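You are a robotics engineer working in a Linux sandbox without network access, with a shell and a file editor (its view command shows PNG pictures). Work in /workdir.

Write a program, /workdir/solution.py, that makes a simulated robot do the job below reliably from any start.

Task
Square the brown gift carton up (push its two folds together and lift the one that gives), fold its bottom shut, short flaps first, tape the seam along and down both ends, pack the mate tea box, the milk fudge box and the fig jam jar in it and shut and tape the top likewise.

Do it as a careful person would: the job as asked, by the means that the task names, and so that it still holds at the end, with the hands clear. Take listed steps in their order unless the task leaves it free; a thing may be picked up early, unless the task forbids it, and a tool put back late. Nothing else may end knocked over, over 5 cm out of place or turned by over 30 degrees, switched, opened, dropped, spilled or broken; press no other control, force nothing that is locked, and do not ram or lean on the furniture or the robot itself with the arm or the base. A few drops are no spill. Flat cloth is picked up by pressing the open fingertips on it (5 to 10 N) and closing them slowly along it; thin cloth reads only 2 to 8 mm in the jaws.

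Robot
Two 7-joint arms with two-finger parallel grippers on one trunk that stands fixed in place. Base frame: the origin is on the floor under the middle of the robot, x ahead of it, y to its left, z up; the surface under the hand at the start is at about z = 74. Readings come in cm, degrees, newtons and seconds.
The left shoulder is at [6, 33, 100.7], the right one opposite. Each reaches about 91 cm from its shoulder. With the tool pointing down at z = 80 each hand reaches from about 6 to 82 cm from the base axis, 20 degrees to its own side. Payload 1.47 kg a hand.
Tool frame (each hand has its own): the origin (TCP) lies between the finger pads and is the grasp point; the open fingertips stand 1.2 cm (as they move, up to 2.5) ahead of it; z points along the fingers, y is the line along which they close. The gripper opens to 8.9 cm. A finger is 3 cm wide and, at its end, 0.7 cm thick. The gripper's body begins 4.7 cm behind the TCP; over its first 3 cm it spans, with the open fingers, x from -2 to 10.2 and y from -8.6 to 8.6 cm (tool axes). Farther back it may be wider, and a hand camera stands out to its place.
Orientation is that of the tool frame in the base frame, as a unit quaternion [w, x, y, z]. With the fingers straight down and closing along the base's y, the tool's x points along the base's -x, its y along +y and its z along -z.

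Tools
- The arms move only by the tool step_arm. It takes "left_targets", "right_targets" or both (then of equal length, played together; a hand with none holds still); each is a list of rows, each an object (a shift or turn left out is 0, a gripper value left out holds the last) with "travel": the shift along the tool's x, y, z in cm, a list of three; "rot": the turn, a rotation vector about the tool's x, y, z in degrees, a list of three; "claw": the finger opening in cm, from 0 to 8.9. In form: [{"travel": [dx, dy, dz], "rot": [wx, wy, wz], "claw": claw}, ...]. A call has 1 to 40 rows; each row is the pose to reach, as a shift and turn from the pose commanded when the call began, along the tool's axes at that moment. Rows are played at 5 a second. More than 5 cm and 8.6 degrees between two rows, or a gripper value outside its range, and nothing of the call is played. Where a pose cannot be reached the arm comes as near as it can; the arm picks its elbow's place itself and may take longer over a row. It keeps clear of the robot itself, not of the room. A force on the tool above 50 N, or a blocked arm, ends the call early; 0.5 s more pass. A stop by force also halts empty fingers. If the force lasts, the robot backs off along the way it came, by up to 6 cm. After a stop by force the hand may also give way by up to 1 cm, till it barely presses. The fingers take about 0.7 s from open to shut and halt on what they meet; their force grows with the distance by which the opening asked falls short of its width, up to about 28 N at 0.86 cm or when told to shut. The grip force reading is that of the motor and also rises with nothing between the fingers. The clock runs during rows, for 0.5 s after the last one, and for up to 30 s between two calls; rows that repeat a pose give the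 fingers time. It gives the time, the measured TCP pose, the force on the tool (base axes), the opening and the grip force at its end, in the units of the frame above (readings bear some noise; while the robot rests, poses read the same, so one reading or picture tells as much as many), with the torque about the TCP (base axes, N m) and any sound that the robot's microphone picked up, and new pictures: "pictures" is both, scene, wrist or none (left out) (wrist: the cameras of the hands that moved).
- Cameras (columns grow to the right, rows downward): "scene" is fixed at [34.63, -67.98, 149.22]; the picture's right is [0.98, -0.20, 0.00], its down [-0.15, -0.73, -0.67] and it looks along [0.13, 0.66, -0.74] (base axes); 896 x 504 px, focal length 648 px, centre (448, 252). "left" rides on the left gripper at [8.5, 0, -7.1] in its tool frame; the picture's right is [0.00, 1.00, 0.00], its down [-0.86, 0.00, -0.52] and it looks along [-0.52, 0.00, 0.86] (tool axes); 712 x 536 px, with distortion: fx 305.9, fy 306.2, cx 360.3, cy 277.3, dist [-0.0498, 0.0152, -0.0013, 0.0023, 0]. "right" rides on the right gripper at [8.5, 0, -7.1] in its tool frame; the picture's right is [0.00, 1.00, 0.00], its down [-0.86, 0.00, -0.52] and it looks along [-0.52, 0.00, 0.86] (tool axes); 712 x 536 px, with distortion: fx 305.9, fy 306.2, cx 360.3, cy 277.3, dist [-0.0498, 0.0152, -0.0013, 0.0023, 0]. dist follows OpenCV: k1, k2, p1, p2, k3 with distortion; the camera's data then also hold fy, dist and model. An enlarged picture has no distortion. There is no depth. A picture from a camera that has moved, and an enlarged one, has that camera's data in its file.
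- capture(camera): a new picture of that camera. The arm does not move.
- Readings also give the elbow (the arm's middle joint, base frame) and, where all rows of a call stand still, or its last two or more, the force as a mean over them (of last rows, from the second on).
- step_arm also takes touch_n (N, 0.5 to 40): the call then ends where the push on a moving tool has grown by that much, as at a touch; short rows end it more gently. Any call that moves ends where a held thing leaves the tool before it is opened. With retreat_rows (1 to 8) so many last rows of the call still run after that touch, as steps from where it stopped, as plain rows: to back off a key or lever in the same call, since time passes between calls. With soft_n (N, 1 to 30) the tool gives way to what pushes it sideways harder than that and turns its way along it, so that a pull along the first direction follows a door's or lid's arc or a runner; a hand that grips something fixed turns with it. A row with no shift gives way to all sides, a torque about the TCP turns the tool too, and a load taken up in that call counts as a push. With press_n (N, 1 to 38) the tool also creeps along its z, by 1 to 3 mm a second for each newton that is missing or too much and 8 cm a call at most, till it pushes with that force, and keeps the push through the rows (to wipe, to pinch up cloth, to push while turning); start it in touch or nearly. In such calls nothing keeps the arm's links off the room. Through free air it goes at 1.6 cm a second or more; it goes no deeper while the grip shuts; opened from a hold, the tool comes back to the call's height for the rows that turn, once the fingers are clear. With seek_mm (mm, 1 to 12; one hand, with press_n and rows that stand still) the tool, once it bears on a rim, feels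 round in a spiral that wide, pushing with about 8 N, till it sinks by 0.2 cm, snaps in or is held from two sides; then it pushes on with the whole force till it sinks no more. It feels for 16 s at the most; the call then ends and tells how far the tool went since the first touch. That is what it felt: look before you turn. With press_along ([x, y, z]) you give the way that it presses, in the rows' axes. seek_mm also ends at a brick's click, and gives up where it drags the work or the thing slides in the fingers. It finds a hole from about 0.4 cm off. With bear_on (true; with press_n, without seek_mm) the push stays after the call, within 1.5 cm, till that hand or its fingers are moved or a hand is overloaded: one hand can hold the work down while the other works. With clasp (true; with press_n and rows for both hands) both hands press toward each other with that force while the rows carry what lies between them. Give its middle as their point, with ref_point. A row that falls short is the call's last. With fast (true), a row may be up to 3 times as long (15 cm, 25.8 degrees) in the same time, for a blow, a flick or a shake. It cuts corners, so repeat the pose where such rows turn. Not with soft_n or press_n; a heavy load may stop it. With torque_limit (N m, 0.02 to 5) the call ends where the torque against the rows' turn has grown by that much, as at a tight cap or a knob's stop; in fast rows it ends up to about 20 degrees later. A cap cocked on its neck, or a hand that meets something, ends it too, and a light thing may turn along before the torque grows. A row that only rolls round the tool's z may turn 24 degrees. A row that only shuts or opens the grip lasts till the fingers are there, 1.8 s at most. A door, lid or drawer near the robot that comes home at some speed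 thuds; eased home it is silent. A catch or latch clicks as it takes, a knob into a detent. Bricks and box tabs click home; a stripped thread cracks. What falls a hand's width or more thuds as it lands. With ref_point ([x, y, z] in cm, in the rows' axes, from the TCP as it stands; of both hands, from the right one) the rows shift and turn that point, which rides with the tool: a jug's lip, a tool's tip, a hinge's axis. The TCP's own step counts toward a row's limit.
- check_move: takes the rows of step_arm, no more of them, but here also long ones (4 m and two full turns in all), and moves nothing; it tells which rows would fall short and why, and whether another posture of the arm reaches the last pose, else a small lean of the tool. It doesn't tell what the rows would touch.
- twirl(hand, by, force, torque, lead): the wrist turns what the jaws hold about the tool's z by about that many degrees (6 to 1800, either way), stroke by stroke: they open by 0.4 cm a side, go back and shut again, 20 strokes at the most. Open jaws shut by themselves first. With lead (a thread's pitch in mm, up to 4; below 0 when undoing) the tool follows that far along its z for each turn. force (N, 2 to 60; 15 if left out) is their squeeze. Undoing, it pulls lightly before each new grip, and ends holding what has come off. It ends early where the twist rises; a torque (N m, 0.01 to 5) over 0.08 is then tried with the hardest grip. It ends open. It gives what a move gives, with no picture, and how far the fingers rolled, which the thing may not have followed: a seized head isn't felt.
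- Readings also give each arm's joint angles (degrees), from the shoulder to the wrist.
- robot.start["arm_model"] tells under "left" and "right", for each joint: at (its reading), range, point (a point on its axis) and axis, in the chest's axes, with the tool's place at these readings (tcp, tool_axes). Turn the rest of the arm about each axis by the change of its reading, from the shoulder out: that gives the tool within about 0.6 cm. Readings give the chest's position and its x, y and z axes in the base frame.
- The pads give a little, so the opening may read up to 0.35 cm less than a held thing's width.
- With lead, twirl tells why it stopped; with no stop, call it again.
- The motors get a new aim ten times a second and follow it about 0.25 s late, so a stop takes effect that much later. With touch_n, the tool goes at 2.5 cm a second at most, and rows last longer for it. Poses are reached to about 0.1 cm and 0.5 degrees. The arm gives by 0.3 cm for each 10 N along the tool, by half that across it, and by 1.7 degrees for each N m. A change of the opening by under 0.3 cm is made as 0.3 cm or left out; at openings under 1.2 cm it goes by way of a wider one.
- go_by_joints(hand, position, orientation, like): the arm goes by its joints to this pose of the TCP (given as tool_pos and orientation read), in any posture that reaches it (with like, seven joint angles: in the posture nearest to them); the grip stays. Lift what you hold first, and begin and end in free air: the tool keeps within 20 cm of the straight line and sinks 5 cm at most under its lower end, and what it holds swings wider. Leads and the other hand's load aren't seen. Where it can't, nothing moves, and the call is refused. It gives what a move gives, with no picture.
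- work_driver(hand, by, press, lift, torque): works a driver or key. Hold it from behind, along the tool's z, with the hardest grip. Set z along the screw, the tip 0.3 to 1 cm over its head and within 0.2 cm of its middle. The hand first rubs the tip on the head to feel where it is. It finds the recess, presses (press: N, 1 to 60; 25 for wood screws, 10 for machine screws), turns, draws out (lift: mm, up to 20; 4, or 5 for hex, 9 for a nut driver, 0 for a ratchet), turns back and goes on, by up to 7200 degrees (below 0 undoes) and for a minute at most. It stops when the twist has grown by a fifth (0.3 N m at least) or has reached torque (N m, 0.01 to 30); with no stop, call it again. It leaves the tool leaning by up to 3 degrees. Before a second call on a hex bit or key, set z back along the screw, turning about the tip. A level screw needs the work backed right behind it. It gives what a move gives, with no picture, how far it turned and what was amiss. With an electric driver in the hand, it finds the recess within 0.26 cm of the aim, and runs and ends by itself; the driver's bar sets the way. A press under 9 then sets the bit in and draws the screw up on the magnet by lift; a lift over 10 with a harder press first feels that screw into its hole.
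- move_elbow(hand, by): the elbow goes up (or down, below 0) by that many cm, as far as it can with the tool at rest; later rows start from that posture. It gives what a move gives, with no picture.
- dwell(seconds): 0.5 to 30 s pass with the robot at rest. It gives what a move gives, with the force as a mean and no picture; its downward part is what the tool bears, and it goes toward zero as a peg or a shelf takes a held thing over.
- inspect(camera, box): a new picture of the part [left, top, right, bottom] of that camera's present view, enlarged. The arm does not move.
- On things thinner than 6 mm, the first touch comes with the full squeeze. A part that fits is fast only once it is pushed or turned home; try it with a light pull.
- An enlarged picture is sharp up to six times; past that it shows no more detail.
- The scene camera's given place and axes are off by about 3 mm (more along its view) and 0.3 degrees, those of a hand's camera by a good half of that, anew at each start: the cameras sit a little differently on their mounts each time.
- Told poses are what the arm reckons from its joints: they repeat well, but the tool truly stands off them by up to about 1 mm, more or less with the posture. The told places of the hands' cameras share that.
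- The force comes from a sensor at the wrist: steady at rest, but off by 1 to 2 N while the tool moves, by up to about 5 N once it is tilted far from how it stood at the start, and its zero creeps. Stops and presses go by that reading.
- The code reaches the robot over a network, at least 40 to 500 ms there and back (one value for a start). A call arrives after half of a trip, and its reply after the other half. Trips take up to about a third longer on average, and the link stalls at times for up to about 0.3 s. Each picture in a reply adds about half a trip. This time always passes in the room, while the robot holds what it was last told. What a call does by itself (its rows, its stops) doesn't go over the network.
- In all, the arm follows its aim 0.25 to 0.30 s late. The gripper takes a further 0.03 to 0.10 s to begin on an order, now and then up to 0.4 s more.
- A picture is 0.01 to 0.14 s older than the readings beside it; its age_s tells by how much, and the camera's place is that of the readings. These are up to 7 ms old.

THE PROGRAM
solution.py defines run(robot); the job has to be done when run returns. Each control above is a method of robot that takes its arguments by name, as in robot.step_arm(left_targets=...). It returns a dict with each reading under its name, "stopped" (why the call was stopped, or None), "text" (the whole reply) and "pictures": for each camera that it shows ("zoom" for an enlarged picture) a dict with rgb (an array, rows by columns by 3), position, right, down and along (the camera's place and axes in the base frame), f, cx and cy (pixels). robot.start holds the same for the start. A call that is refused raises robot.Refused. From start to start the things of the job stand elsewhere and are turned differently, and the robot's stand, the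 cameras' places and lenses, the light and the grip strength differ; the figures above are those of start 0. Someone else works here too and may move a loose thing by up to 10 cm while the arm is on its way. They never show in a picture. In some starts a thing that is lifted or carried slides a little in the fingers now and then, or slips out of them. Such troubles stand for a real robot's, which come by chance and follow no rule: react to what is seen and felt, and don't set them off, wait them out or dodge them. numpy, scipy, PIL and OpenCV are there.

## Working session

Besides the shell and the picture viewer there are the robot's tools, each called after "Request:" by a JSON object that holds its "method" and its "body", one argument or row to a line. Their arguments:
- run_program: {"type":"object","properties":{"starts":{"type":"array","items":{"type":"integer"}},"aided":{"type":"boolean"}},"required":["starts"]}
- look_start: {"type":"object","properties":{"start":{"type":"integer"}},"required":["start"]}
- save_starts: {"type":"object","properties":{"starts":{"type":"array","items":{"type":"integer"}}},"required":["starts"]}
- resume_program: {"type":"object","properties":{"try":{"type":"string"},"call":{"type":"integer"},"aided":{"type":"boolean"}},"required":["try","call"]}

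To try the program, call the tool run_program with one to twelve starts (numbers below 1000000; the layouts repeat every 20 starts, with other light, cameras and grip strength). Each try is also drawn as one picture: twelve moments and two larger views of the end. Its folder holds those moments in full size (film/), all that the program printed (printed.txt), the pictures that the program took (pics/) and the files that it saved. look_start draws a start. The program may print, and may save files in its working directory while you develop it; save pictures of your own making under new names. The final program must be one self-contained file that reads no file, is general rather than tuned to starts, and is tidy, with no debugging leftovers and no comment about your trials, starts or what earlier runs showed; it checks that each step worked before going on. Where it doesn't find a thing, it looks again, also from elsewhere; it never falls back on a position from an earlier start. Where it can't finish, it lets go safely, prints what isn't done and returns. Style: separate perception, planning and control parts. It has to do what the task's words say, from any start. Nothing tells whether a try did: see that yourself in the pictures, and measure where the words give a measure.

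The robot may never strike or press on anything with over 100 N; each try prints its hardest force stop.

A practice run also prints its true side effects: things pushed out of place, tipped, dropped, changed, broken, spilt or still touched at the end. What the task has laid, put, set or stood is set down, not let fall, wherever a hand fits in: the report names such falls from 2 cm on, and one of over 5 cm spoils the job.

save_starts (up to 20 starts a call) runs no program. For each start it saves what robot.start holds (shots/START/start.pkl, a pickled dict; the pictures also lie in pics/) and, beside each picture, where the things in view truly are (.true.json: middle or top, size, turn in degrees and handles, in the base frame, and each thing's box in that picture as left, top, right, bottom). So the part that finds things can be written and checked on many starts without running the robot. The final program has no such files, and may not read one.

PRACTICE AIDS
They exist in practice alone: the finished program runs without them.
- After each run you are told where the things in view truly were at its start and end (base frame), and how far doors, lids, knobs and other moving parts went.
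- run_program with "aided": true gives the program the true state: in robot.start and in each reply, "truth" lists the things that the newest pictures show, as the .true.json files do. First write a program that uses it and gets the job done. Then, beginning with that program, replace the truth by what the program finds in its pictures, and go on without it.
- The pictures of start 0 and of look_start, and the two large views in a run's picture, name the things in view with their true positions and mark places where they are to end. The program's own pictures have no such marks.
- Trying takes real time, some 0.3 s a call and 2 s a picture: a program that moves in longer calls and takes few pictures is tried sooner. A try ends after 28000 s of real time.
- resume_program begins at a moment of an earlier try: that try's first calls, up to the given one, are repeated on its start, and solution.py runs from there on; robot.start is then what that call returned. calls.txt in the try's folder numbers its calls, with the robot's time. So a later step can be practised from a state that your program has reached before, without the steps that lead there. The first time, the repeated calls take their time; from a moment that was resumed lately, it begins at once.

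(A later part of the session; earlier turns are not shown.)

```bash
cd /workdir && cat src/2_plan.py
```

```text
# ======================================================================================
# Planning: postures of the arms
# ======================================================================================
HAND_OUTLINE = np.array([[0, 0, 2.5], [0, 8.6, -6.7], [0, -8.6, -6.7], [11, 0, -8], [0, 0, -28]])


class Chain:
    """Kinematics of one arm, for many postures at once."""

    def __init__(self, start, hand):
        model = start["arm_model"][hand]
        chest = np.array(start["chest position"])
        self.zero = np.radians(model["at"])
        self.limits = np.radians(model["range"]).T
        self.points = np.array(model["point"]) + chest
        self.axes = np.array([unit(axis) for axis in model["axis"]])
        self.tcp = np.array(model["tcp"]) + chest
        self.tool = Rotation.from_matrix(np.array(model["tool_axes"]).T).as_matrix()
        low, high = [-60, -70, -170, 20, -170, -80, -170], [170, 100, 170, 170, 170, 170, 170]
        self.seeds = np.radians(np.random.default_rng(1).uniform(low, high, (200, 7)))

    def forward(self, q):
        """TCP place and orientation, and a point on each joint's axis with that axis."""
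        R, t = np.tile(np.eye(3), (len(q), 1, 1)), np.zeros((len(q), 3))
        points, axes = [], []
        for point, axis, angle in zip(self.points, self.axes, (q - self.zero).T):
            points.append(R @ point + t)
            axes.append(R @ axis)
            K, angle = np.cross(np.eye(3), axis), angle[:, None, None]
            R = R @ (np.eye(3) + np.sin(angle) * K + (1 - np.cos(angle)) * (K @ K))
            t = points[-1] - R @ point
        return R @ self.tcp + t, R @ self.tool, np.stack(points, 1), np.stack(axes, 1)

    def solve(self, pose, q, rounds):
        """Damped least squares from each q: postures, their misses, joints and Jacobians."""
        for left_over in range(rounds, -1, -1):
            p, R, points, axes = self.forward(q)
            twist = Rotation.from_matrix(pose.R @ R.transpose(0, 2, 1)).as_rotvec()
            error = np.hstack([(pose.p - p) / 30, twist])
            miss = 30 * np.linalg.norm(error, axis=1)
            J = np.concatenate([np.cross(axes, p[:, None] - points) / 30, axes], 2)
            if not left_over or miss.max() < 0.02:
                return q, miss, points, J
            damped = J.transpose(0, 2, 1) @ J + 5e-4 * np.eye(6)
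            step = (J @ np.linalg.solve(damped, error[..., None]))[..., 0]
            step *= 0.4 / np.maximum(0.4, np.abs(step).max(1))[:, None]
            q = np.clip(q + step, *self.limits)

    def aloft(self, pose, height):
        """The pose raised to a height, with the wrist at an easy distance from the shoulder."""
        pose = pose.moved(Z * max(0, TABLE + height - pose.p[2]))
        out = (pose.p - 24.7 * pose.R[:, 2] - self.points[1]) * [1, 1, 0]
        reach = np.linalg.norm(out)
        return pose.moved(out * (np.clip(reach, 27, 45) / reach - 1))

    def dip(self, now, goals):
        """How far the hand sinks toward the things on each joint move."""
        lows = []
        for k in np.linspace(0, 1, 9):
            p, R, _, _ = self.forward(now + k * (goals - now))
            cloud = p[:, None] + HAND_OUTLINE @ R.transpose(0, 2, 1)
            off_table = (cloud[..., 0] > 70) | (np.abs(cloud[..., 1]) > 55)
            lows.append((cloud[..., 2] - 6 * off_table).min(1))
        return np.maximum(np.min([lows[0], lows[-1]], 0).clip(None, TABLE + 31) - np.min(lows, 0), 0)

    def postures(self, path, now, seeds=200):
        """Unlike postures to begin a path in, each with its score, the best first."""
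        q, miss, _, _ = self.solve(path[0], np.vstack([now, self.seeds[:seeds]]), 50)
        first = q = q[miss < 0.1]
        if not len(q):
            return []
        worst = np.inf
        for pose in densified(path, 8, 15):
            q, miss, points, J = self.solve(pose, q, 6)
            arm = points[:, 2:6]
            to_limit = np.degrees(np.minimum(q - self.limits[0], self.limits[1] - q).min(1))
            sticks_out = np.minimum(arm[..., 1] - 46, 122 - arm[..., 2]).max(1)
            worst = np.minimum(worst, [
                1.5 * np.minimum(to_limit - 30, 0),
                2 * np.minimum(arm[..., 2].min(1) - TABLE - 20, 0),
                0.4 * (points[:, 3, 2] - 130),
                100 * np.minimum(np.linalg.svd(J, compute_uv=False)[:, -1] - 0.25, 0),
                np.minimum(np.degrees(q[:, 5]) + 15, 0),
                -4 * np.maximum(sticks_out, 0),
                -0.06 * np.degrees(np.abs(q[:, [0, 2, 4]] - [1, 0, 0]).sum(1)),
                -300 * (miss > 0.2)])
        way = np.degrees(np.abs(first - now)) @ [1, 1, 1, 1, 0.5, 0.5, 0.2]
        dip = self.dip(now, first)
        scores = worst.sum(0) - 0.02 * way - 6 * dip
        chosen = []
        for index in np.argsort(-scores):
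            if scores[index] > -250 and all(np.abs(first[index] - other).max() > 0.5 for _, other in chosen):
                chosen.append((scores[index], first[index]))
                if len(chosen) == 1: self.note = "%s dip%.0f %s %s" % (worst[:, index].round(), dip[index], np.degrees(first[index]).round(), np.degrees(q[index]).round())  #D
        return chosen


def between(a, b, count):
    """Even steps from pose a to pose b."""
    twist = Rotation.from_matrix(a.R.T @ b.R).as_rotvec()
    return [Pose(a.p + (b.p - a.p) * k, a.R @ Rotation.from_rotvec(twist * k).as_matrix(), b.claw)
            for k in np.arange(1, count + 1) / count]


def steps_needed(a, b, step, twist):
    angle = np.degrees(Rotation.from_matrix(a.R.T @ b.R).magnitude())
    return max(1, int(np.ceil(np.linalg.norm(b.p - a.p) / step)), int(np.ceil(angle / twist)))


def densified(path, step, twist):
    poses = [path[0]]
    for a, b in zip(path, path[1:]):
        poses += between(a, b, steps_needed(a, b, step, twist))
    return poses


def per_hand(moments):
    """From a list of {hand: pose} to {hand: list of poses}."""
    return {hand: [moment[hand] for moment in moments] for hand in moments[0]}


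# ======================================================================================
# Planning: poses of the hands
# ======================================================================================
def tip_length(gap):
    """How far the fingertips stand ahead of the TCP."""
    return 1.2 + 1.3 * np.sqrt(max(0.0, 1 - (gap / OPEN) ** 2))


def tip_at(point, R):
    """The pose that puts the lowest edge of the shut fingertips on a point."""
    return Pose(point - tip_length(0) * R[:, 2] + 0.7 * np.sign(R[2, 1]) * R[:, 1], R, 0)


def camera_pose(position, target, side=Y):
    """The pose that puts a hand's camera at a place, facing a point, its right toward a side."""
    forward = unit(target - position)
    right = unit(side - forward * (forward @ side))
    R = Rotation.from_matrix(np.column_stack([right, np.cross(forward, right), forward]) @ CAMERA_AXES)
    return Pose(position - R.apply(CAMERA_AT), R.as_matrix(), OPEN)


def watch_pose(site, hand, nearer=0):
    """Out of the other arm's way, with the carton and this hand's end of it in view."""
    side = SIDE[hand]
    return camera_pose(site.at(side * (30 - nearer), -12, 50), site.at(side * (8 - nearer), 14))


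def peek_pose(x, y):
    """Straight down on a place, with the hand on the robot's side of its camera."""
    return camera_pose(np.array([x, y, TABLE + 40]), np.array([x - 3, y - 3, TABLE]), -Y)


def overhead_pose(x, y):
    return camera_pose(np.array([x - 14, y, TABLE + 46]), np.array([x + 4, y, TABLE]))


def choose_site(near, far, right, left):
    """As near the best site as the table's edge and the things around allow."""
    x = np.clip(max(min(max(SITE.x, near + 14), far - 17.5), near + 10.5), 37, 49.5)
    rightmost = np.interp(x, [46, 50], [-21, -19])
    return Spot(x, np.clip((right + left) / 2 + 2, rightmost, -15), SITE.yaw)


class Opening:
    """Fingertip poses that shear the flat carton open while its lower long wall stays down."""

    def __init__(self, spot, angle, spare=0.0):
        self.along, self.R = spot.along, tool_axes(-Z, -spot.across)
        self.left, self.right = (spot.at(along, 0, tip_length(0) + 0.1) - self.drift(angle)
                                 for along in (12.9 + spare, -29.7 - spare))

    def poses(self, angle, squeeze, furthest=0):
        furthest = max(angle, furthest)
        return {"left": self.prop(furthest, squeeze), "right": self.lift(angle, squeeze, furthest)}

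    def drift(self, angle):
        """The carton slides to the right as it opens, which makes room for the left hand."""
        return -0.7 * SHORT * (1 - cos(min(angle, 90))) * self.along

    def prop(self, angle, squeeze):
        """The left finger stays at the left fold, leans clear of the wall, and leaves past 90."""
        held = min(angle, 90)
        lean = np.clip(0.9 * (held - 40), 0, None)
        R = turn(np.cross(self.along, Z), -lean) @ self.R
        climb = np.interp(held, [45, 85], [0, 2])
        tip = self.left - tip_length(0) * Z + self.drift(angle)
        tip = tip + (0.7 * sin(lean) + climb) * Z
        tip = tip - (squeeze + 0.7 * (1 - cos(lean)) + climb * cos(held) / sin(held)) * self.along
        tip = tip + np.clip(angle - 90, 0, 40) * (0.4 * self.along + 0.45 * Z)
        return Pose(tip - tip_length(0) * R[:, 2], R, 0)

    def lift(self, angle, squeeze, furthest):
        """The right finger carries the right fold along its arc."""
        sink = np.interp(angle, [2, 10, 80, 110], [0.6, 0.68, 0.7, 0.8]) if angle >= furthest else 0.5
        arc = (17 * (1 - cos(angle)) + squeeze) * self.along + (17 * sin(angle) - sink) * Z
        return Pose(self.right + self.drift(furthest) + arc, self.R, 0)


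class Clasp(namedtuple("Clasp", "middle axis up half tilt gap clear")):
    """Both hands' fingertips on two opposite walls. The axis points to the left hand; raised
    by `clear`, the fingers are over the carton."""

    def poses(self, out):
        poses = {}
        for hand, side in SIDE.items():
            R = tool_axes(-side * self.axis * cos(self.tilt) - self.up * sin(self.tilt), self.up)
            touch = self.middle + side * (self.half + out) * self.axis
            poses[hand] = Pose(touch - R @ [1.5, 0, tip_length(self.gap)], R, self.gap)
        return poses

    def raised(self, height):
        return self._replace(middle=self.middle + height * Z)


# A quarter roll away from the robot: the heights of the walls' middle before and after it,
# the clasped point (over that middle before and after it), the opening, the hands' first lean.
Roll = namedtuple("Roll", "before after over_before over_after gap lead")
STAND_UP = Roll(LYING, ON_FLAPS, 2.5, 0.0, OPEN, 45)
LAY_DOWN = Roll(ON_FLAPS, LYING, 1.0, 2.5, 4.0, 45)
SET_UPRIGHT = Roll(LYING, UPRIGHT, 3.5, 2.0, 4.0, 58)


def roll_clasp(roll, spot, angle):
    """The clasp on the end walls with the carton rolled by an angle, just on the table."""
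    R = turn(spot.along, angle)
    height = roll.before * cos(angle) + roll.after * sin(angle)
    middle = spot.at(up=height) + R @ (roll.over_before * Z - roll.over_after * spot.across)
    up = turn(spot.along, angle - roll.lead) @ Z
    return Clasp(middle, spot.along, up, LONG / 2, 33, roll.gap, 13)


def top_clasp(spot, top, heading, width):
    """The clasp from above that carries the carton or turns it on the table."""
    return Clasp(spot.at(up=top - 2.5), turn(Z, heading) @ X, Z, width / 2, 63, 7.0, 6)


def side_clasp(spot, top):
    """The clasp that carries the carton while its flaps stand up."""
    return Clasp(spot.at(up=top - 2.8), spot.along, Z, LONG / 2, 33, 7.0, 13)


def swivel_stroke(spot, site, top, by):
    """Clasps, on either pair of walls, that turn the shut carton by as much of an angle as they can."""
    least = np.interp(site.x, [38, 50], [70, 55])  # of the headings that both arms reach
    quarters = np.floor((spot.yaw - least + 5 * np.sign(by)) / 90)
    heading, width = spot.yaw - 90 * quarters, SHORT if quarters % 2 else LONG
    return [top_clasp(spot, top, heading, width)] + [
        top_clasp(site, top, h, width) for h in sweep(heading, np.clip(heading + by, least, least + 90), 7)]


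def short_flap_pose(spot, top, hand, angle):
    """A fingertip on the outer face of that hand's short flap, folded in by an angle."""
    inward = -SIDE[hand] * spot.along
    lean = np.interp(angle, [0, 90], [55, 35])
    R = tool_axes(inward * sin(lean) - Z * cos(lean), inward)
    normal = Z * sin(angle) - inward * cos(angle)
    tip = [[x, y, z] for x in (-1.5, 1.5) for y, z in ((0, 2.5), (0, 1.5))] @ R.T
    clear = 0.2 - ((tip - 2.5 * R[:, 2]) @ normal).min()
    crease = spot.at(up=top - 0.4) - LONG / 2 * inward
    point = crease + 6.3 * (inward * sin(angle) + Z * cos(angle)) + clear * normal
    return Pose(point - 2.5 * R[:, 2], R, 0)


def both_short_flaps_pose(spot, top):
    """The open right hand with a fingertip on each short flap, leaning off the near flap."""
    R = tool_axes(-Z * cos(25) - spot.across * sin(25), -spot.across)
    return Pose(spot.at(0, -1.5, top + 0.06) - tip_length(OPEN) * R[:, 2], R, OPEN)


def long_flap_pose(spot, top, hand, angle, press=0.45, radius=FLAP, back=0.0):
    """A fingertip on a long flap: the left hand's on the near one, the right's on the far one."""
    side = SIDE[hand]
    along, lean = (9.5, 35) if hand == "left" else (-5.0, 30)
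    R = tool_axes(-Z * cos(lean) - side * spot.along * sin(lean), -spot.across)
    across = -side * (SHORT / 2 - radius * sin(angle) + back)
    return tip_at(spot.at(along, across, top + radius * cos(angle) + 0.18 * sin(angle) - press), R)


def seam_pose(spot, top, press):
    """The left fingertip on the seam's left end, where it holds both flaps and the carton."""
    return long_flap_pose(spot, top, "left", 90, press, back=-0.25)


GUN_HULL = np.vstack([disc(5.3, -2.9, 2.9), disc(1.3, -2.9, 2.9) + GUN_ROLLER,
                      block((-18.8,), (-3.8, -1.6), (-1.6, 1.6))])


def gun_lying(spot, rest="flat"):
    return spot.pose().carrying(GUN_RESTS[rest])


def gun_on_seam(spot, along, up, lean):
    """The gun with its roller on the seam's line and its handle leaning left."""
    nose = -Z * cos(lean) - spot.along * sin(lean)
    blade = Z * sin(lean) - spot.along * cos(lean)
    G = np.column_stack([nose, blade, np.cross(nose, blade)])
    return Pose(spot.at(along, 0, up) - G @ GUN_ROLLER, G)


def gun_skimming(G, hold, place, gap=0.7):
    """The gun turned to G with the TCP over a place, and its lowest point just over the table."""
    hub = place - G @ hold.p
    return Pose(np.r_[hub[:2], TABLE + gap - (GUN_HULL @ G[2]).min()], G)


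def gun_ferry(home, spot, top):
    """The gun's way to the carton. It stays just over the table till it hangs nose down."""
    start = gun_lying(home).carrying(GUN_HOLD).p
    end = np.array([np.clip(home.x - 5, 40, 60), spot.y - 37, 0])  # well away from the table's edge
    way = [gun_skimming(turn(Z, home.yaw * (1 - angle / 180)) @ turn(X - Z, -angle), GUN_HOLD,
                        start + (end - start) * min(1, angle / 72)) for angle in range(0, 181, 12)]
    return way, [way[-1].moved((top - 2) * Z), gun_on_seam(spot, -18, top + 8, -25)]


def holding(hold, poses):
    """The TCP's poses for those of a thing that it holds."""
    return [pose.carrying(hold) for pose in poses]


def gun_bench(home, site):
    """A free place in easy reach, where the gun is turned round or over."""
    return Spot(np.clip(home.x - 5, 44, 55), site.y - 35, 10)


def gun_topples(spot, rest):
    """Ways of a fingertip that tip the gun onto its side plate, rising with the top of its roll."""
    gun = gun_lying(spot, rest)
    return [[Pose(gun.p + off * gun.R[:, 2] + up * Z, tool_axes(-Z, turn(Z, camera) @ spot.along), 0)
             for off, up in ((6.5, 6.2), (3.6, 6.2), (0.8, 7.5), (-3.5, 7.9))] for camera in (90, 180, 270)]


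def gun_shifts(spot, rest, goal, bench):
    """Ways of the hand that take the lying gun from above, turn it clear of the carton and lay it down."""
    by = (goal.yaw - spot.yaw + 180) % 360 - 180
    turning = [Spot(min(bench.x, 50), bench.y, spot.yaw + by * k) for k in (0, 0.5, 1) if abs(by) > 25]
    along, left, up = (-8.7, -2.7, 3.5) if rest == "flat" else (-12, 2.7, 3.3)
    holds = [Pose(np.array([along, left, up]), tool_axes(X * sin(lean) - Z * cos(lean), camera))
             for camera, lean in ((X, 0), (-X, 0), (X, 40), (-X, -30))]
    places = [place.pose().moved(Z) for place in [spot, *turning, goal]]
    return [holding(hold, [spot.pose(), *places, goal.pose()]) for hold in holds]


def gun_righting(spot):
    """The hand's way that takes the overturned gun and rolls it onto the rim of its roll."""
    hold = Pose(np.array([-12, -2.7, -1.0]), tool_axes(X + Z, X))
    grasp = gun_lying(spot, "upside down").carrying(hold)
    way = [gun_skimming(turn(Z, spot.yaw) @ turn(Y, 30 * min(1, 1.5 * k)) @ turn(X, 180 + 95 * k),
                        hold, grasp.p) for k in np.linspace(0, 1, 9)]
    return [grasp] + holding(hold, way)


def grasp_axes(heading, lean):
    """Fingers down, with the camera toward a heading and the wrist leaning that way."""
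    toward = turn(Z, heading) @ X
    return tool_axes(-Z * cos(lean) - toward * sin(lean), toward)


# How each good is gripped (TCP height, lean), and its way in the carton: along, across,
# height of its foot, and the camera's heading from the seam's.
Stow = namedtuple("Stow", "grip lean way")
STOWS = {
    "tea box": Stow(3.1, 3, [(-4.2, -0.3, 13, 325), (-5.2, -0.2, 7, 325), (-5.6, -0.2, 2.6, 325)]),
    "fudge box": Stow(3.0, 8, [(4.8, -0.2, 13, 205), (6.0, -0.1, 6.4, 205), (6.3, -0.1, 2.6, 205)]),
    "jam jar": Stow(3.5, 14, [(0.2, -2.6, 13, 315), (0.4, -3.0, 5.5, 315), (0.5, -4.2, 5.5, 293),
                              (0.6, -4.9, 5.5, 270), (0.6, -4.9, 2.6, 270)]),
}


def stow_path(name, spot):
    """Over the flaps the hand leans toward its shoulder, which lengthens its reach."""
    stow = STOWS[name]
    path = [Pose(spot.at(along, across, up + stow.grip), grasp_axes(spot.yaw + heading, stow.lean))
            for along, across, up, heading in stow.way]
    return [Pose(path[0].p + 8.5 * Z, turn(-X - Y, 9) @ path[0].R)] + path


def clearance(pose, gap, obstacles):
    """How far the hand stays from blocks given as spot, length, width and height."""
    hand = np.vstack(finger_pieces(pose, gap) + [pose.p + HAND_OUTLINE[3:4] @ pose.R.T,
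                                                 pose.p - 5.4 * pose.R[:, 0] - 8 * pose.R[:, 2]])
    gaps = [3.0]
    for spot, length, width, height in obstacles:
        offset = hand - spot.at()
        gaps.append(np.max([np.abs(offset @ spot.along) - length / 2,
                            np.abs(offset @ spot.across) - width / 2, offset[:, 2] - height], 0).min())
    return min(gaps)


def good_grasp(name, good, heading):
    stow = STOWS[name]
    return Pose(good.at(up=stow.grip), grasp_axes(heading, stow.lean))


def good_ferry(chain, name, good, heading, spot, turning):
    """From a good's place up, and round in one sense or the other, to over the carton."""
    stow, entry = STOWS[name], stow_path(name, spot)[0]
    grasp = good_grasp(name, good, heading)
    high = chain.aloft(grasp, entry.p[2] - TABLE + 1)
    by = turning * ((turning * (spot.yaw + stow.way[0][3] - heading)) % 360)
    middle = chain.aloft(Pose((high.p + entry.p) / 2, turn(Z, by) @ grasp.R), 0).p
    round_about = [Pose(high.p + (middle - high.p) * k, turn(Z, by * k) @ grasp.R) for k in (1 / 3, 2 / 3, 1)]
    return [grasp.moved(8 * Z), high] + round_about + [entry]


def regrasp(name, good, spot):
    """The grasp on a good that has fallen into the carton, and the way that lifts it out."""
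    heading = spot.yaw + STOWS[name].way[-1][3]
    if name != "jam jar":
        heading += (good.yaw - heading + 90) % 180 - 90
    grasp = good_grasp(name, good, heading).moved(FLOOR * Z)
    return grasp, [grasp.moved(20 * Z), stow_path(name, spot)[0]]


def plan_pick(chain, now, name, good, spot, obstacles):
    """Headings of the camera and senses of turning for a good's way, the best first."""
    plans = []
    for heading in range(0, 360, 30) if name == "jam jar" else (good.yaw, good.yaw + 180):
        grasp = good_grasp(name, good, heading)
        room = clearance(grasp, GOODS[name][1] + 2.6, obstacles)
        for turning in (1, -1):
            path = [chain.aloft(grasp, 39), grasp] + good_ferry(chain, name, good, heading, spot, turning)
            postures = chain.postures(path + stow_path(name, spot)[1:], now, seeds=25)
            if postures:
                plans.append((postures[0][0] + 25 * min(room, 1.5), heading - good.yaw, turning))
    if VERBOSE: trace("   picks", np.round(sorted(plans, reverse=True)[:3]).tolist())  #D
    return [plan[1:] for plan in sorted(plans, reverse=True)]
```

```bash
cd /workdir && cat src/3_control.py dev/shim.py
```

```text
# ======================================================================================
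# Control
# ======================================================================================
class Rig:
    """Both arms: keeps the commanded poses and plays poses as rows."""

    def __init__(self, robot):
        self.robot, self.reply = robot, robot.start
        self.chains = {hand: Chain(robot.start, hand) for hand in HANDS}
        self.aim = {hand: self.pose(hand) for hand in HANDS}

    def pose(self, hand):
        w, x, y, z = self.reply[hand + "_orientation"]
        return Pose(np.array(self.reply[hand + "_tool_pos"], float),
                    Rotation.from_quat([x, y, z, w]).as_matrix())

    def force(self, hand):
        return np.array(self.reply[hand + "_contact_force"], float)

    def gap(self, hand):
        return self.reply[hand + "_finger_gap"]

    def joints(self, hand):
        return np.radians(self.reply[hand + "_joint angles"])

    def settle(self, *hands):
        """In free air the commanded pose is the measured one."""
        for hand in hands:
            self.aim[hand] = self.pose(hand)

    def move(self, step=4.0, twist=8.0, hold=0, touch=None, **paths):
        """Play a pose or a list of poses for each hand. Tells whether a touch ended it."""
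        paths = {hand: path if isinstance(path, list) else [path] for hand, path in paths.items()}
        rows = {hand: [self.aim[hand]] for hand in paths}
        for index in range(max(map(len, paths.values()))):
            goals = {hand: path[min(index, len(path) - 1)] for hand, path in paths.items()}
            count = max(steps_needed(rows[hand][-1], goals[hand], step, twist) for hand in paths)
            for hand in paths:
                rows[hand] += between(rows[hand][-1], goals[hand], count)
        rows = {hand: poses[1:] + poses[-1:] * hold for hand, poses in rows.items()}
        for first in range(0, max(map(len, rows.values())), 40):
            if self._play({hand: poses[first:first + 40] for hand, poses in rows.items()}, touch):
                return True
        return False

    def _play(self, rows, touch):
        order = {hand + "_targets": self._rows(hand, poses) for hand, poses in rows.items()}
        if touch:
            order["touch_n"] = touch
        self.reply = self.robot.step_arm(**order)
        stopped = self.reply["stopped"]
        if stopped:
            self.settle(*HANDS)
            if touch and "as much as was asked" in stopped:
                return True
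            raise Trouble("a move was stopped: " + stopped)
        self.aim.update({hand: poses[-1] for hand, poses in rows.items()})
        for hand in rows:
            give = np.linalg.norm(self.force(hand))
            if steps_needed(self.aim[hand], self.pose(hand), 1.5 + 0.12 * give, 5 + 0.4 * give) > 1:
                trace("   short", hand, self.aim[hand].p, self.pose(hand).p, [self.reply[h + "_joint angles"] for h in rows], [l for l in self.reply["text"].split("\n") if l.split(":")[0] not in self.reply])  #D
                self.settle(*rows)
                raise FellShort("a hand fell short of its pose")
        return False

    def _rows(self, hand, poses):
        """Poses as rows from the commanded one, with turns that run on past half a turn."""
        aim, rows, last = self.aim[hand], [], np.zeros(3)
        for pose in poses:
            rot = Rotation.from_matrix(aim.R.T @ pose.R).as_rotvec(degrees=True)
            if np.linalg.norm(rot - last) > 180 and np.linalg.norm(rot) > 20:
                rot = rot - 360 * unit(rot)
            rows.append({"travel": (aim.R.T @ (pose.p - aim.p)).tolist(), "rot": rot.tolist()})
            if pose.claw is not None:
                rows[-1]["claw"] = float(pose.claw)
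            last = rot
        return rows

    def shift(self, by, *hands, **options):
        return self.move(**{hand: self.aim[hand].moved(by) for hand in hands}, **options)

    def grip(self, hand, claw):
        self.move(hold=3, **{hand: self.aim[hand].opened(claw)})

    def bear_down(self, hand, force):
        """Press straight down, and keep pressing while the other hand works."""
        self.reply = self.robot.step_arm(**{hand + "_targets": [{"travel": [0, 0, 0]}] * 10},
                                         press_n=force, press_along=(-self.aim[hand].R[2]).tolist(),
                                         bear_on=True)
        self.settle(hand)

    def wait(self, seconds):
        self.reply = self.robot.dwell(seconds=seconds)

    def swing(self, hand, path):
        """Go to a path's first pose in a posture that can follow the path, high over the table."""
        chain = self.chains[hand]
        with suppress(FellShort):
            self.move(**{hand: chain.aloft(self.aim[hand], 39)})
        entry = chain.aloft(path[0], 39)
        x, y, z, w = Rotation.from_matrix(entry.R).as_quat()
        tried = []
        for _ in range(4):
            options = [q for _, q in chain.postures([entry] + path, self.joints(hand))
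                       if all(np.abs(q - other).max() > 0.4 for other in tried)]
            if not options:
                break
            tried.append(options[0])
            if VERBOSE: trace("   plan", hand[0], chain.note)  #D
            try:
                self.reply = self.robot.go_by_joints(
                    hand=hand, position=entry.p.tolist(), orientation=[w, x, y, z],
                    like=np.degrees(options[0]).tolist())
            except self.robot.Refused as e:  #D
                trace("   refused", e)  #D
                continue  #D
            except self.robot.Refused:
                continue
            self.settle(hand)
            if VERBOSE and np.abs(np.degrees(self.joints(hand) - options[0])).max() > 15: trace("   swung", hand, np.degrees(self.joints(hand)).round(), np.degrees(options[0]).round())  #D
            if self.reply["stopped"]:
                raise Trouble("a swing was stopped: " + self.reply["stopped"])
            if self.can_follow(hand, path):
                self.move(**{hand: path[0]})
                return
        if not self.can_follow(hand, [entry] + path):
            raise Trouble(f"the {hand} arm cannot reach what it has to")
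        self.move(**{hand: [entry, path[0]]})

    def easiest(self, hand, paths):
        """The one of some paths that suits the arm best."""
        chain = self.chains[hand]
        return max(paths, key=lambda path: max([-999] + [
            score for score, _ in chain.postures([chain.aloft(path[0], 39)] + path, self.joints(hand), 60)]))

    def can_follow(self, hand, path):
        rows = self._rows(hand, [pose.opened(None) for pose in path])
        reply = self.robot.check_move(**{hand + "_targets": rows})
        if "every row is in reach" not in reply["text"]: trace("   check", hand, reply["text"][:300])  #D
        return "every row is in reach" in reply["text"]

    def rise(self, height, *hands):
        """Straight up to a height over the table."""
        lifts = {hand: self.aim[hand].moved(Z * max(0, TABLE + height - self.aim[hand].p[2]))
                 for hand in hands}
        self.move(**lifts)
        self.settle(*hands)

    def post(self, **poses):
        """Send hands to poses high over the table, unless they are there."""
        for hand, pose in poses.items():
            if steps_needed(self.aim[hand], pose, 0.5, 2) > 1 or self.gap(hand) < OPEN - 0.5:
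                self.swing(hand, [pose])
                self.move(hold=2, **{hand: pose})

    def views(self, *hands):
        """New pictures from those hands' cameras."""
        views = []
        for hand in hands:
            other = HANDS[hand == "left"]
            picture = self.robot.capture(camera=hand)["pictures"][hand]
            joints = self.chains[other].forward(self.joints(other)[None])[2][0]
            views.append(View(picture, finger_pieces(self.pose(hand), self.gap(hand)),
                              arm_balls(self.pose(other), joints)))
            keep(self, hand)  #D
        return views

    def squeeze(self, poses, axis, out, least, force):
        """Bring both hands in from poses(out) till they press with a force: out and force."""
        zero = self.force("left") - self.force("right")
        pressed = 0.0
        while pressed < force:
            out -= np.clip(0.035 * (force + 3 - pressed), 0.12, 0.45)
            if out < least:
                raise Trouble("nothing is between the hands")
            self.move(step=0.25, hold=1, **poses(out))
            pressed = (self.force("left") - self.force("right") - zero) @ axis / 2
        trace("   squeezed %.2f %.1f" % (out, pressed))  #D
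        return out, pressed

np.set_printoptions(precision=2, suppress=True, linewidth=170, legacy='1.25')
_log=open('log.txt','w')
def trace(*a):
    _log.write(' '.join(str(x) for x in a)+'\n'); _log.flush()
def truth(rep):
    t=rep.get('truth') or []
    if isinstance(t,dict): t=t['things']
    return {x['name'].replace('brown gift carton','c').strip():x for x in t}
def angles(T):
    o=[]
    for n,k in (('right wall','RW'),('back wall','BW'),('left wall','LW'),('left bottom flap','lb'),('right bottom flap','rb'),('front bottom flap','fb'),('back bottom flap','bb'),('left top flap','lt'),('right top flap','rt'),('front top flap','ft'),('back top flap','bt')):
        if 'c '+n in T: o.append('%s%.0f'%(k,T['c '+n]['now']))
    c=T.get('c')
    return ' '.join(o)+(' | %s y%s t%s'%(c['centre'],c['yaw'],c['tilt']) if c else '')
TMAX=2600;PICS=0;VERBOSE=0;FIRST=0;LAST=99;CALLS=[0];PUSH=[];TR={};LASTCAP=[None];NK=[0];SITE0=None
import pickle,os,time
def state(rig,tag):
    T={}
    if not(VERBOSE or 'TROUBLE' in tag): return
    for cam in('scene','right','left')[:3 if 'TROUBLE' in tag else PICS]: T.update(truth(rig.robot.capture(camera=cam)))
    trace(tag,'t%.0f call %d'%(rig.reply['time'],CALLS[0]),*['%s F%s g%.2f'%(h[0].upper(),rig.force(h).round(1),rig.gap(h)) for h in HANDS],angles(T))
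class Rigged:
    def __init__(s,r): s.moved=1; s.r=r; s.start=r.start; s.Refused=r.Refused
    def __getattr__(s,n):
        def f(**k):
            CALLS[0]+=1; rep=getattr(s.r,n)(**k)
            if rep.get('time',0)>TMAX: raise SystemError('time cap')
            if n=='capture':
                if s.moved: TR.clear()
                LASTCAP[0]=rep; TR.update(truth(rep))
            s.moved=n!='capture'
            return rep
        return f
def rigged(robot):
    if 'arm_model' not in robot.start: robot.start.update(MODEL)
    return Rigged(robot)
def keep(rig,hand):
    rep=dict(LASTCAP[0]); p=dict(rep['pictures'][hand]); p['rgb']=cv2.imencode('.png',np.ascontiguousarray(p['rgb']))[1]
    rep.update(rig.reply); rep['truth']=LASTCAP[0].get('truth'); rep['pictures']={hand:p}; rep['hand']=hand; NK[0]+=1
    with open('looks%02d.pkl'%(NK[0]//30),'ab') as f: pickle.dump(rep,f)
def report(name,found,scores):
    sp,extra=found if isinstance(found,tuple) else (found,'')
    e=''; T=TR
    if sp is not None:
        if "carton" in name and "c" in T:
            c=T['c']; t=Spot(*c['centre'][:2],c['yaw'])
            if c['tilt']>45: t=min((Spot(*t.at(0,k*8.7)[:2],t.yaw) for k in(1,-1)),key=sp.distance)
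            elif c['centre'][2]>80 and 'c back wall' in T: t=Spot(*T['c back wall']['centre'][:2],t.yaw)
            e='%.2f %.2f %.1f '%(sp.x-t.x,sp.y-t.y,(sp.yaw-t.yaw+90)%180-90)+' '.join(a for a in angles(T).split('|')[0].split() if int(a[2:]) not in(-1,0,1,89,90,91))
        for k,t in T.items():
            if ' '.join(name.replace('close ','').replace('inside ','').split()[:2]) in k and 'carton' not in name:
                t=Spot(*t['centre'][:2],t['yaw'])
                if 'gun' in k: t=Spot(*t.at(3.5,-1 if T[k]['tilt']<45 else 1 if T[k]['tilt']>135 else 0)[:2],t.yaw)
                e='%.2f %.2f %.1f tilt %d z%.1f'%(sp.x-t.x,sp.y-t.y,(sp.yaw-t.yaw+90)%180-90,T[k]['tilt'],T[k]['centre'][2])
    trace('   #%d'%NK[0],name,sp,np.round(extra) if len(np.ravel(extra)) and not isinstance(extra,str) else '',np.round(scores,2),'err',e)
MODEL={'arm_model': {'left': {'at': [34.63, -28.21, -15.73, 122.04, -7.38, 85.31, -158.67], 'range': [[-175.0, 175.0], [-116.0, 118.0], [-175.0, 175.0], [-3.0, 181.0], [-175.0, 175.0], [-95.0, 178.0], [-175.0, 175.0]], 'point': [[6.0, 33.0, 0.0], [6.0, 33.0, 0.0], [-5.39, 40.87, 25.82], [-0.92, 39.51, 28.21], [31.83, 27.81, 33.07], [31.83, 27.81, 33.07], [38.91, 25.05, 23.37]], 'axis': [[0.0, 0.0, -1.0], [0.5683, 0.8228, 0.0], [0.3889, -0.2686, -0.8812], [0.3504, 0.9278, -0.1282], [-0.9286, 0.362, 0.0818], [0.3632, 0.9317, -0.0002], [0.0001, 0.0001, 1.0]], 'slides': [False, False, False, False, False, False, False], 'tcp': [38.91, 25.05, 8.39], 'tool_axes': [[-1.0, -0.0006, 0.0001], [-0.0006, 1.0, -0.0002], [-0.0001, -0.0001, -1.0]]}, 'right': {'at': [59.58, -24.57, -21.45, 119.23, -8.81, 83.87, -139.25], 'range': [[-175.0, 175.0], [-116.0, 118.0], [-175.0, 175.0], [-3.0, 181.0], [-175.0, 175.0], [-95.0, 178.0], [-175.0, 175.0]], 'point':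 [[6.0, -33.0, 0.0], [6.0, -33.0, 0.0], [-0.17, -43.51, 26.65], [3.74, -40.65, 28.68], [30.89, -18.73, 32.65], [30.89, -18.73, 32.65], [36.64, -13.76, 22.96]], 'axis': [[0.0, 0.0, 1.0], [-0.8624, 0.5063, 0.0], [-0.2105, -0.3586, 0.9094], [-0.6342, 0.7581, 0.1521], [0.752, 0.6505, -0.1063], [-0.6542, 0.7563, -0.0002], [0.0005, 0.0001, -1.0]], 'slides': [False, False, False, False, False, False, False], 'tcp': [36.65, -13.76, 7.98], 'tool_axes': [[-1.0, -0.0018, -0.0005], [-0.0018, 1.0, 0.0001], [0.0005, 0.0001, -1.0]]}}, 'chest position': [0.01, 0.01, 100.7]}
```

```bash
cd /workdir && sed -n 1,350p src/4_job.py
```

```text
# ======================================================================================
# The job: single acts of the hands
# ======================================================================================
class Hands:
    """What the hands do at places that they are given."""

    def __init__(self, rig):
        self.rig = rig
        self.site = SITE
        self.holding_seam = False
        self.first_seat = None
        self.gun_home = None  # where the gun was taken from, till it is seen to be back

    def withdraw(self, *hands):
        """Feel the way up and out from wherever a step broke off."""
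        rig = self.rig
        rig.settle(*hands)
        for hand in hands:
            for way in (Z - 0.6 * rig.aim[hand].R[:, 2], Z, Z + SIDE[hand] * Y):
                try:
                    if rig.aim[hand].p[2] < TABLE + 30 and not rig.shift(5 * unit(way), hand, touch=12):
                        rig.move(touch=12, **{hand: rig.aim[hand].moved(Z * (TABLE + 30.5 - rig.aim[hand].p[2]))})
                except Trouble:
                    continue
        rig.settle(*hands)

    # ---- squaring up ----------------------------------------------------------------
    def reach_folds(self, spot, angle):
        opening = Opening(spot, angle)
        preview = per_hand([opening.poses(angle, -1.3)] + [opening.poses(a, 0) for a in sweep(angle, 130, 22)])
        for hand, path in preview.items():
            self.rig.swing(hand, [path[0].moved(13 * Z)] + path)

    def square_up(self, spot, angle, force):
        """Push the folds together and lift the right one well past square, for it springs back."""
        rig, opening = self.rig, Opening(spot, angle)
        apart = opening.poses(angle, -1.3)
        rig.move(**{hand: pose.moved(6 * Z) for hand, pose in apart.items()})
        rig.move(step=0.5, touch=8, **apart)
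        trace("   down", [round(rig.aim[hand].p[2] - apart[hand].p[2], 2) for hand in HANDS])  #D
        if max(rig.aim[hand].p[2] - apart[hand].p[2] for hand in HANDS) > 0.25:
            raise Trouble("a finger came down on something")
        give = 0.3
        if angle < 15:
            out, pressed = rig.squeeze(lambda out: opening.poses(angle, -out), spot.along, 1.3, -3.0, force)
            give = 0.045 * pressed
            opening = Opening(spot, angle, out + give)

        def shear(start, end, **options):
            moments = [opening.poses(a, np.interp(max(a, start), [20, 35, 60], [give, 0.25, 0.1]), start)
                       for a in [start, *sweep(start, end, 4)]]
            rig.move(hold=2, **per_hand(moments), **options)
            trace("   shear %d" % end, rig.force("left"), rig.force("right"))  #D

        risen = max(angle, 30)
        shear(angle, risen, step=2)
        if (rig.force("left") - rig.force("right")) @ spot.along / 2 > force:
            shear(risen, angle, step=2)
            self.unclasp(spot.along)
            raise Trouble("it rises without opening")
        shear(risen, 124, step=2)
        shear(124, 130, step=0.3, touch=10)
        rig.wait(8)
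        shear(130, 65, step=2)
        rig.shift(3 * Z - 3 * spot.along, "right")
        rig.rise(26, *HANDS)

    # ---- turning the carton over and round -------------------------------------------
    def take(self, clasp, force):
        """Close both hands on the carton from 3 cm off; tells how far in they had to go."""
        self.rig.move(**clasp.poses(3))
        self.rig.settle(*HANDS)
        self.rig.move(step=0.6, hold=1, **clasp.poses(1.0))
        return self.rig.squeeze(clasp.poses, clasp.axis, 1.0, -2.0, force)[0]

    def set_down(self, clasp, out):
        """Lower the clasped carton till the table bears it, and draw the hands off."""
        rig = self.rig
        rig.move(step=1, hold=1, **clasp.raised(0.7).poses(out))
        if not rig.move(step=0.12, touch=3, **clasp.raised(-1.5).poses(out)):
            raise Trouble("the carton did not meet the table")
        trace("   set down", [(rig.aim[h].p - clasp.poses(out)[h].p).round(2) for h in HANDS], rig.force("left"), rig.force("right"))  #D
        self.unclasp(clasp.axis)

    def unclasp(self, axis):
        rig = self.rig
        for distance, step in ((1.0, 0.3), (2.5, 1.5)):
            rig.move(step=step, **{hand: rig.aim[hand].moved(side * distance * axis)
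                                   for hand, side in SIDE.items()})
        rig.settle(*HANDS)

    def carry(self, clasps, force=8.5, lift=0.8):
        """Take the carton by the first clasp, lead it through the rest, and set it down."""
        rig, first, last = self.rig, clasps[0], clasps[-1]
        preview = per_hand([first.raised(first.clear).poses(4), first.poses(3)]
                           + [clasp.poses(0) for clasp in clasps[::2] + [last]]
                           + [last.poses(3.5), last.raised(last.clear).poses(3.5)])
        for hand in HANDS:
            rig.swing(hand, preview[hand])
        try:
            out = self.take(first, force)
            rig.move(step=2, twist=7, **per_hand([clasp.raised(lift).poses(out) for clasp in clasps]))
            state(rig, "conveyed")  #D
            self.set_down(last, out)
        except Trouble:
            rig.shift(-lift * Z, *HANDS, step=0.2, touch=3)
            self.unclasp(unit(rig.aim["left"].p - rig.aim["right"].p))
            raise
        rig.shift(last.clear * Z, *HANDS)

    def roll(self, roll, spot):
        """Give the carton a quarter roll, and set it down at the site."""
        self.carry([roll_clasp(roll, spot, 0)] + [roll_clasp(roll, self.site, a) for a in sweep(0, 90, 7)],
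                   force=7, lift=1.5)
        self.rig.move(**{hand: self.rig.aim[hand].moved(9 * Z + 3 * side * Y) for hand, side in SIDE.items()})

    # ---- shutting an end --------------------------------------------------------------
    def fold_short_flaps(self, spot, top):
        """Fold both well past level and hold them, so that they stay nearly shut."""
        rig = self.rig
        paths = {hand: [short_flap_pose(spot, top, hand, angle) for angle in sweep(-33, 120, 8)]
                 for hand in HANDS}
        for hand, path in paths.items():
            rig.swing(hand, [path[0].moved(10 * Z)] + path[::4])
        rig.move(**{hand: path[0] for hand, path in paths.items()})
        if rig.move(hold=2, touch=14, **paths):
            raise Trouble("a short flap does not fold")
        state(rig, "shorts")  #D
        rig.wait(5)
        rig.move(**{hand: path[-2:-9:-1] for hand, path in paths.items()})
        rig.move(**{hand: rig.aim[hand].moved(10 * Z + 5 * side * spot.along)
                    for hand, side in SIDE.items()})
        state(rig, "shorts rest")  #D

    def fold_long_flaps(self, spot, top, upright):
        """Fold both by pressing on their edges; the left hand ends up holding the seam."""
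        rig = self.rig

        def arc(hand, start, end, **options):
            return [long_flap_pose(spot, top, hand, a, **options) for a in sweep(start, end, 6)]

        def near(angle, press):
            return long_flap_pose(spot, top, "left", angle, press)

        def far(press):
            return long_flap_pose(spot, top, "right", 0, press)

        def fold(**path):
            if rig.move(hold=2, touch=22, **path):
                raise Trouble("a long flap does not fold")
            state(rig, "long")  #D

        shorts = both_short_flaps_pose(spot, top)
        rig.swing("left", [near(0, -6).moved(4 * spot.along)] + arc("left", 0, 90)[::3])
        rig.swing("right", [shorts.moved(13 * Z), shorts, far(-5)] + arc("right", 0, 90)[::3])
        rig.move(left=near(0, -1))
        if upright:
            rig.move(right=shorts.moved(5 * Z))
            fold(right=shorts, step=1)
        rig.move(left=near(0, 0.45), step=0.3, hold=2)
        fold(left=arc("left", 0, 42))
        if upright:
            rig.move(right=[shorts.moved(2 * Z + spot.across), shorts.moved(12 * Z + 3 * spot.across)],
                     step=1.5)
        fold(left=arc("left", 42, 90))
        rig.wait(2)
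        face = {"radius": 7.2, "back": 1.5}
        rig.move(left=arc("left", 90, 45) + [near(45, -0.6)] + [
            long_flap_pose(spot, top, "left", 45, press, **face) for press in (-1.5, 0)])
        fold(left=arc("left", 45, 90, **face))
        rig.move(right=[far(-5), far(-1)])
        rig.move(right=far(0.45), step=0.3, hold=2)
        fold(right=arc("right", 0, 90))
        rig.move(left=[rig.aim["left"].moved(2 * Z), seam_pose(spot, top, -1.5),
                       seam_pose(spot, top, 0.45)], step=0.7)
        self.bear_on_seam(top)
        rig.shift(3 * Z, "right", step=1.5)
        rig.shift(14 * Z - 14 * spot.along, "right")

    def hold_seam(self, spot, top):
        rig = self.rig
        rig.swing("left", [seam_pose(spot, top, -12), seam_pose(spot, top, 0)])
        rig.move(left=seam_pose(spot, top, -1.5))
        rig.move(left=seam_pose(spot, top, 0.2), step=0.4)
        self.bear_on_seam(top)

    def bear_on_seam(self, top):
        self.rig.bear_down("left", 11)
        self.holding_seam = True
        state(self.rig, "held")  #D
        if abs(self.rig.aim["left"].p[2] - seam_pose(self.site, top, 0).p[2]) > 0.9:
            self.let_seam_go(top)
            raise Trouble("the flaps do not lie level under the finger")

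    def let_seam_go(self, top):
        if self.holding_seam:
            self.holding_seam = False
            self.rig.shift(2 * Z, "left", step=0.5)
            self.rig.rise(top + 10, "left")

    # ---- taping -----------------------------------------------------------------------
    def reach_gun(self, home, spot, top):
        grasp = gun_lying(home).carrying(GUN_HOLD)
        raising, over = gun_ferry(home, spot, top)
        work = [gun_on_seam(spot, along, top + up, lean)
                for along, up, lean in ((-16, -5, -25), (-12, 1, -25), (5, 1, 0))]
        there = raising[::3] + over
        self.rig.swing("right", [grasp.moved(11 * Z).opened(6.5), grasp]
                       + holding(GUN_HOLD, there + work + there[::-1]))

    def tape_half(self, home, spot, top):
        """Take the gun, tape half a seam, and lay the gun back."""
        rig, grasp = self.rig, gun_lying(home).carrying(GUN_HOLD)
        raising, over = gun_ferry(home, spot, top)
        rig.move(right=grasp.moved(6 * Z))
        if rig.move(right=grasp, step=1, touch=8):
            raise Trouble("the fingers came down on the tape gun")
        with ExitStack() as way_back:
            way_back.callback(self.put_down, "right", GUN_WIDTH, 6.5)
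            rig.grip("right", 0)
            self.first_seat = np.zeros(3)
            self.first_seat, self.gun_home = self.firm_seat(1.5, 6), home
            way_back.callback(self.level_gun, raising)
            if self.lead_gun(raising, GUN_HOLD, touch=10):
                raise Trouble("the tape gun scrapes the table")
            way_back.callback(self.lower_gun, raising[-1], over)
            self.lead_gun(over, GUN_HOLD)
            self.roll_tape(spot, top, slid(GUN_HOLD, self.firm_seat(3, 12)))

    def seat(self):
        """The gun's slide since it was gripped; None where it has slid too far to be seen."""
        if not self.gripping("right", GUN_WIDTH):
            raise Trouble("the tape gun has slipped from the hand")
        seat = gun_seat(self.rig.views("right"), self.rig.pose("right"))
        return None if seat is None else seat - self.first_seat

    def firm_seat(self, along, angle):
        seat = self.seat()
        if seat is None or self.rig.gap("right") > GUN_WIDTH + 0.7 or (np.abs(seat) > [along, 1.2, angle]).any():
            raise Trouble("the tape gun lies askew in the fingers")
        return seat

    def lead_gun(self, way, hold, touch=None):
        return self.rig.move(right=holding(hold, way), step=2.5, twist=6, hold=1, touch=touch)

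    def lower_gun(self, hanging, over):
        """From the carton down to just over the table, which a gun that has slid far feels for."""
        rig = self.rig
        rig.shift(2 * Z - 2 * Y, "right")
        seat = self.seat()
        self.lead_gun(over[::-1], slid(GUN_HOLD, [11, 0, 0] if seat is None else seat))
        seat = self.seat()
        if seat is not None:
            self.lead_gun([hanging], slid(GUN_HOLD, seat))
        elif rig.move(right=hanging.carrying(GUN_HOLD), step=0.4, touch=4):
            rig.shift(1.5 * Z, "right")

    def level_gun(self, raising):
        """Turn the gun back along the way that raised it, from where on that way it is."""
        poses = holding(GUN_HOLD, raising)
        for spare in (0, 1.5, 3, 4.5):
            seat, now = self.seat(), self.rig.aim["right"]
            turned = np.argmin([steps_needed(pose, now, 99, 1) for pose in poses])
            if seat is None:
                seat = [np.clip(now.p[2] - poses[turned].p[2], 0, 11), 0, 0]
                trace("   felt", seat)  #D
            way = [gun.moved(spare * Z) for gun in raising[turned::-1]]
            if not self.lead_gun(way, slid(GUN_HOLD, seat), touch=10):
                return
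            trace("   scraped", turned, self.rig.force("right"))  #D
            self.rig.shift(1.5 * Z, "right")

    def put_down(self, hand, width, claw):
        """Lower what a hand holds till it is borne, and only then let go."""
        rig = self.rig
        with suppress(Trouble):
            if self.gripping(hand, width) and not rig.shift(-3 * Z, hand, step=0.15, touch=4):
                rig.shift((TABLE + 2 - rig.aim[hand].p[2]) * Z, hand, step=0.4, touch=4)
        trace("   put down", rig.aim[hand].p.round(2), rig.gap(hand))  #D
        rig.grip(hand, claw)
        rig.settle(hand)
        rig.shift(7 * unit(Z - rig.aim[hand].R[:, 2]), hand, step=2)

    def choose(self, paths, gap):
        """Of the right hand's paths that begin clear of the carton, the one that suits the arm best."""
        carton = [(self.site, LONG + 2, SHORT + 2, BOTTOM_UP)]
        return self.rig.easiest("right", [path for path in paths if clearance(path[0], gap, carton) > 0] or paths)

    def topple_gun(self, spot, rest):
        path = self.choose(gun_topples(spot, rest), 0)
        self.rig.swing("right", [path[0].moved(10 * Z)] + path)
        if self.rig.move(right=path, step=1, touch=10):
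            raise Trouble("the tape gun does not tip over")
        self.rig.shift(10 * Z, "right")

    def relay_gun(self, paths):
        """Grip the gun at a path's first pose, lead it along, and set it down at the last."""
        rig, path = self.rig, self.choose(paths, 6.2)
        rig.swing("right", [path[0].moved(12 * Z).opened(6.2)] + path + [path[-1].moved(8 * Z)])
        if rig.move(right=path[0], step=1, touch=8):
            raise Trouble("the fingers came down on the tape gun")
        try:
            rig.grip("right", 0)
            self.expect_held("right", GUN_WIDTH, "tape gun")
            rig.move(right=path[1:-1] + [path[-1].moved(Z)], step=2.5, twist=6, hold=1)
        finally:
            self.put_down("right", GUN_WIDTH, 6.2)

    def gripping(self, hand, width):
        return self.rig.gap(hand) > width - 0.42

    def expect_held(self, hand, width, name):
        if not self.gripping(hand, width) or self.rig.gap(hand) > width + 0.7:
            raise Trouble(f"the {name} is not in the hand")

    def roll_tape(self, spot, top, hold):
        """Tape up the right end wall and along the seam to past its middle."""
        rig = self.rig
        wall, lean, sag = -(LONG + BOARD) / 2, -25, np.zeros(3)

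        def roller(along, up, lean=lean):
            return gun_on_seam(spot, along, top + up, lean).carrying(hold).moved(-sag)

        def find(goal, normal):
            """Feel for a surface; tells where the roller's axis is as it just touches."""
            rig.move(right=rig.aim["right"], hold=1)
            zero = rig.force("right")
            if not rig.move(right=goal, step=0.15, touch=2.5):
                raise Trouble("the roller did not meet the carton")
            gun = rig.pose("right").carrying(hold.inverse())
            axis = gun.p + gun.R @ GUN_ROLLER - spot.at(up=top)
            trace("   found", axis.round(2), rig.force("right") - zero)  #D
            sag[:] += 0.7 * (axis @ spot.across) * spot.across
            return axis @ normal, zero

        def run(path, normal, step):
            """Roll on; tells how hard the roller then presses."""
            caught = rig.move(right=path, step=step, twist=2, hold=1, touch=15)
            pushed = (rig.force("right") - zero) @ normal
            PUSH.append(round(pushed, 1))  #D
            if caught or pushed > 15 or abs(rig.gap("right") - GUN_WIDTH) > 0.5:
                trace("   pushes", PUSH, caught, rig.gap("right"), rig.force("right")); PUSH.clear()  #D
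                raise Trouble("the roller does not run freely")
            return pushed

        rig.move(right=[roller(wall + 2.5, 6), roller(wall + 2.5, 2.8)])
        level, _ = find(roller(wall + 2.5, -0.5), Z)
        rig.shift(3 * Z, "right")
        rig.settle("right")
```

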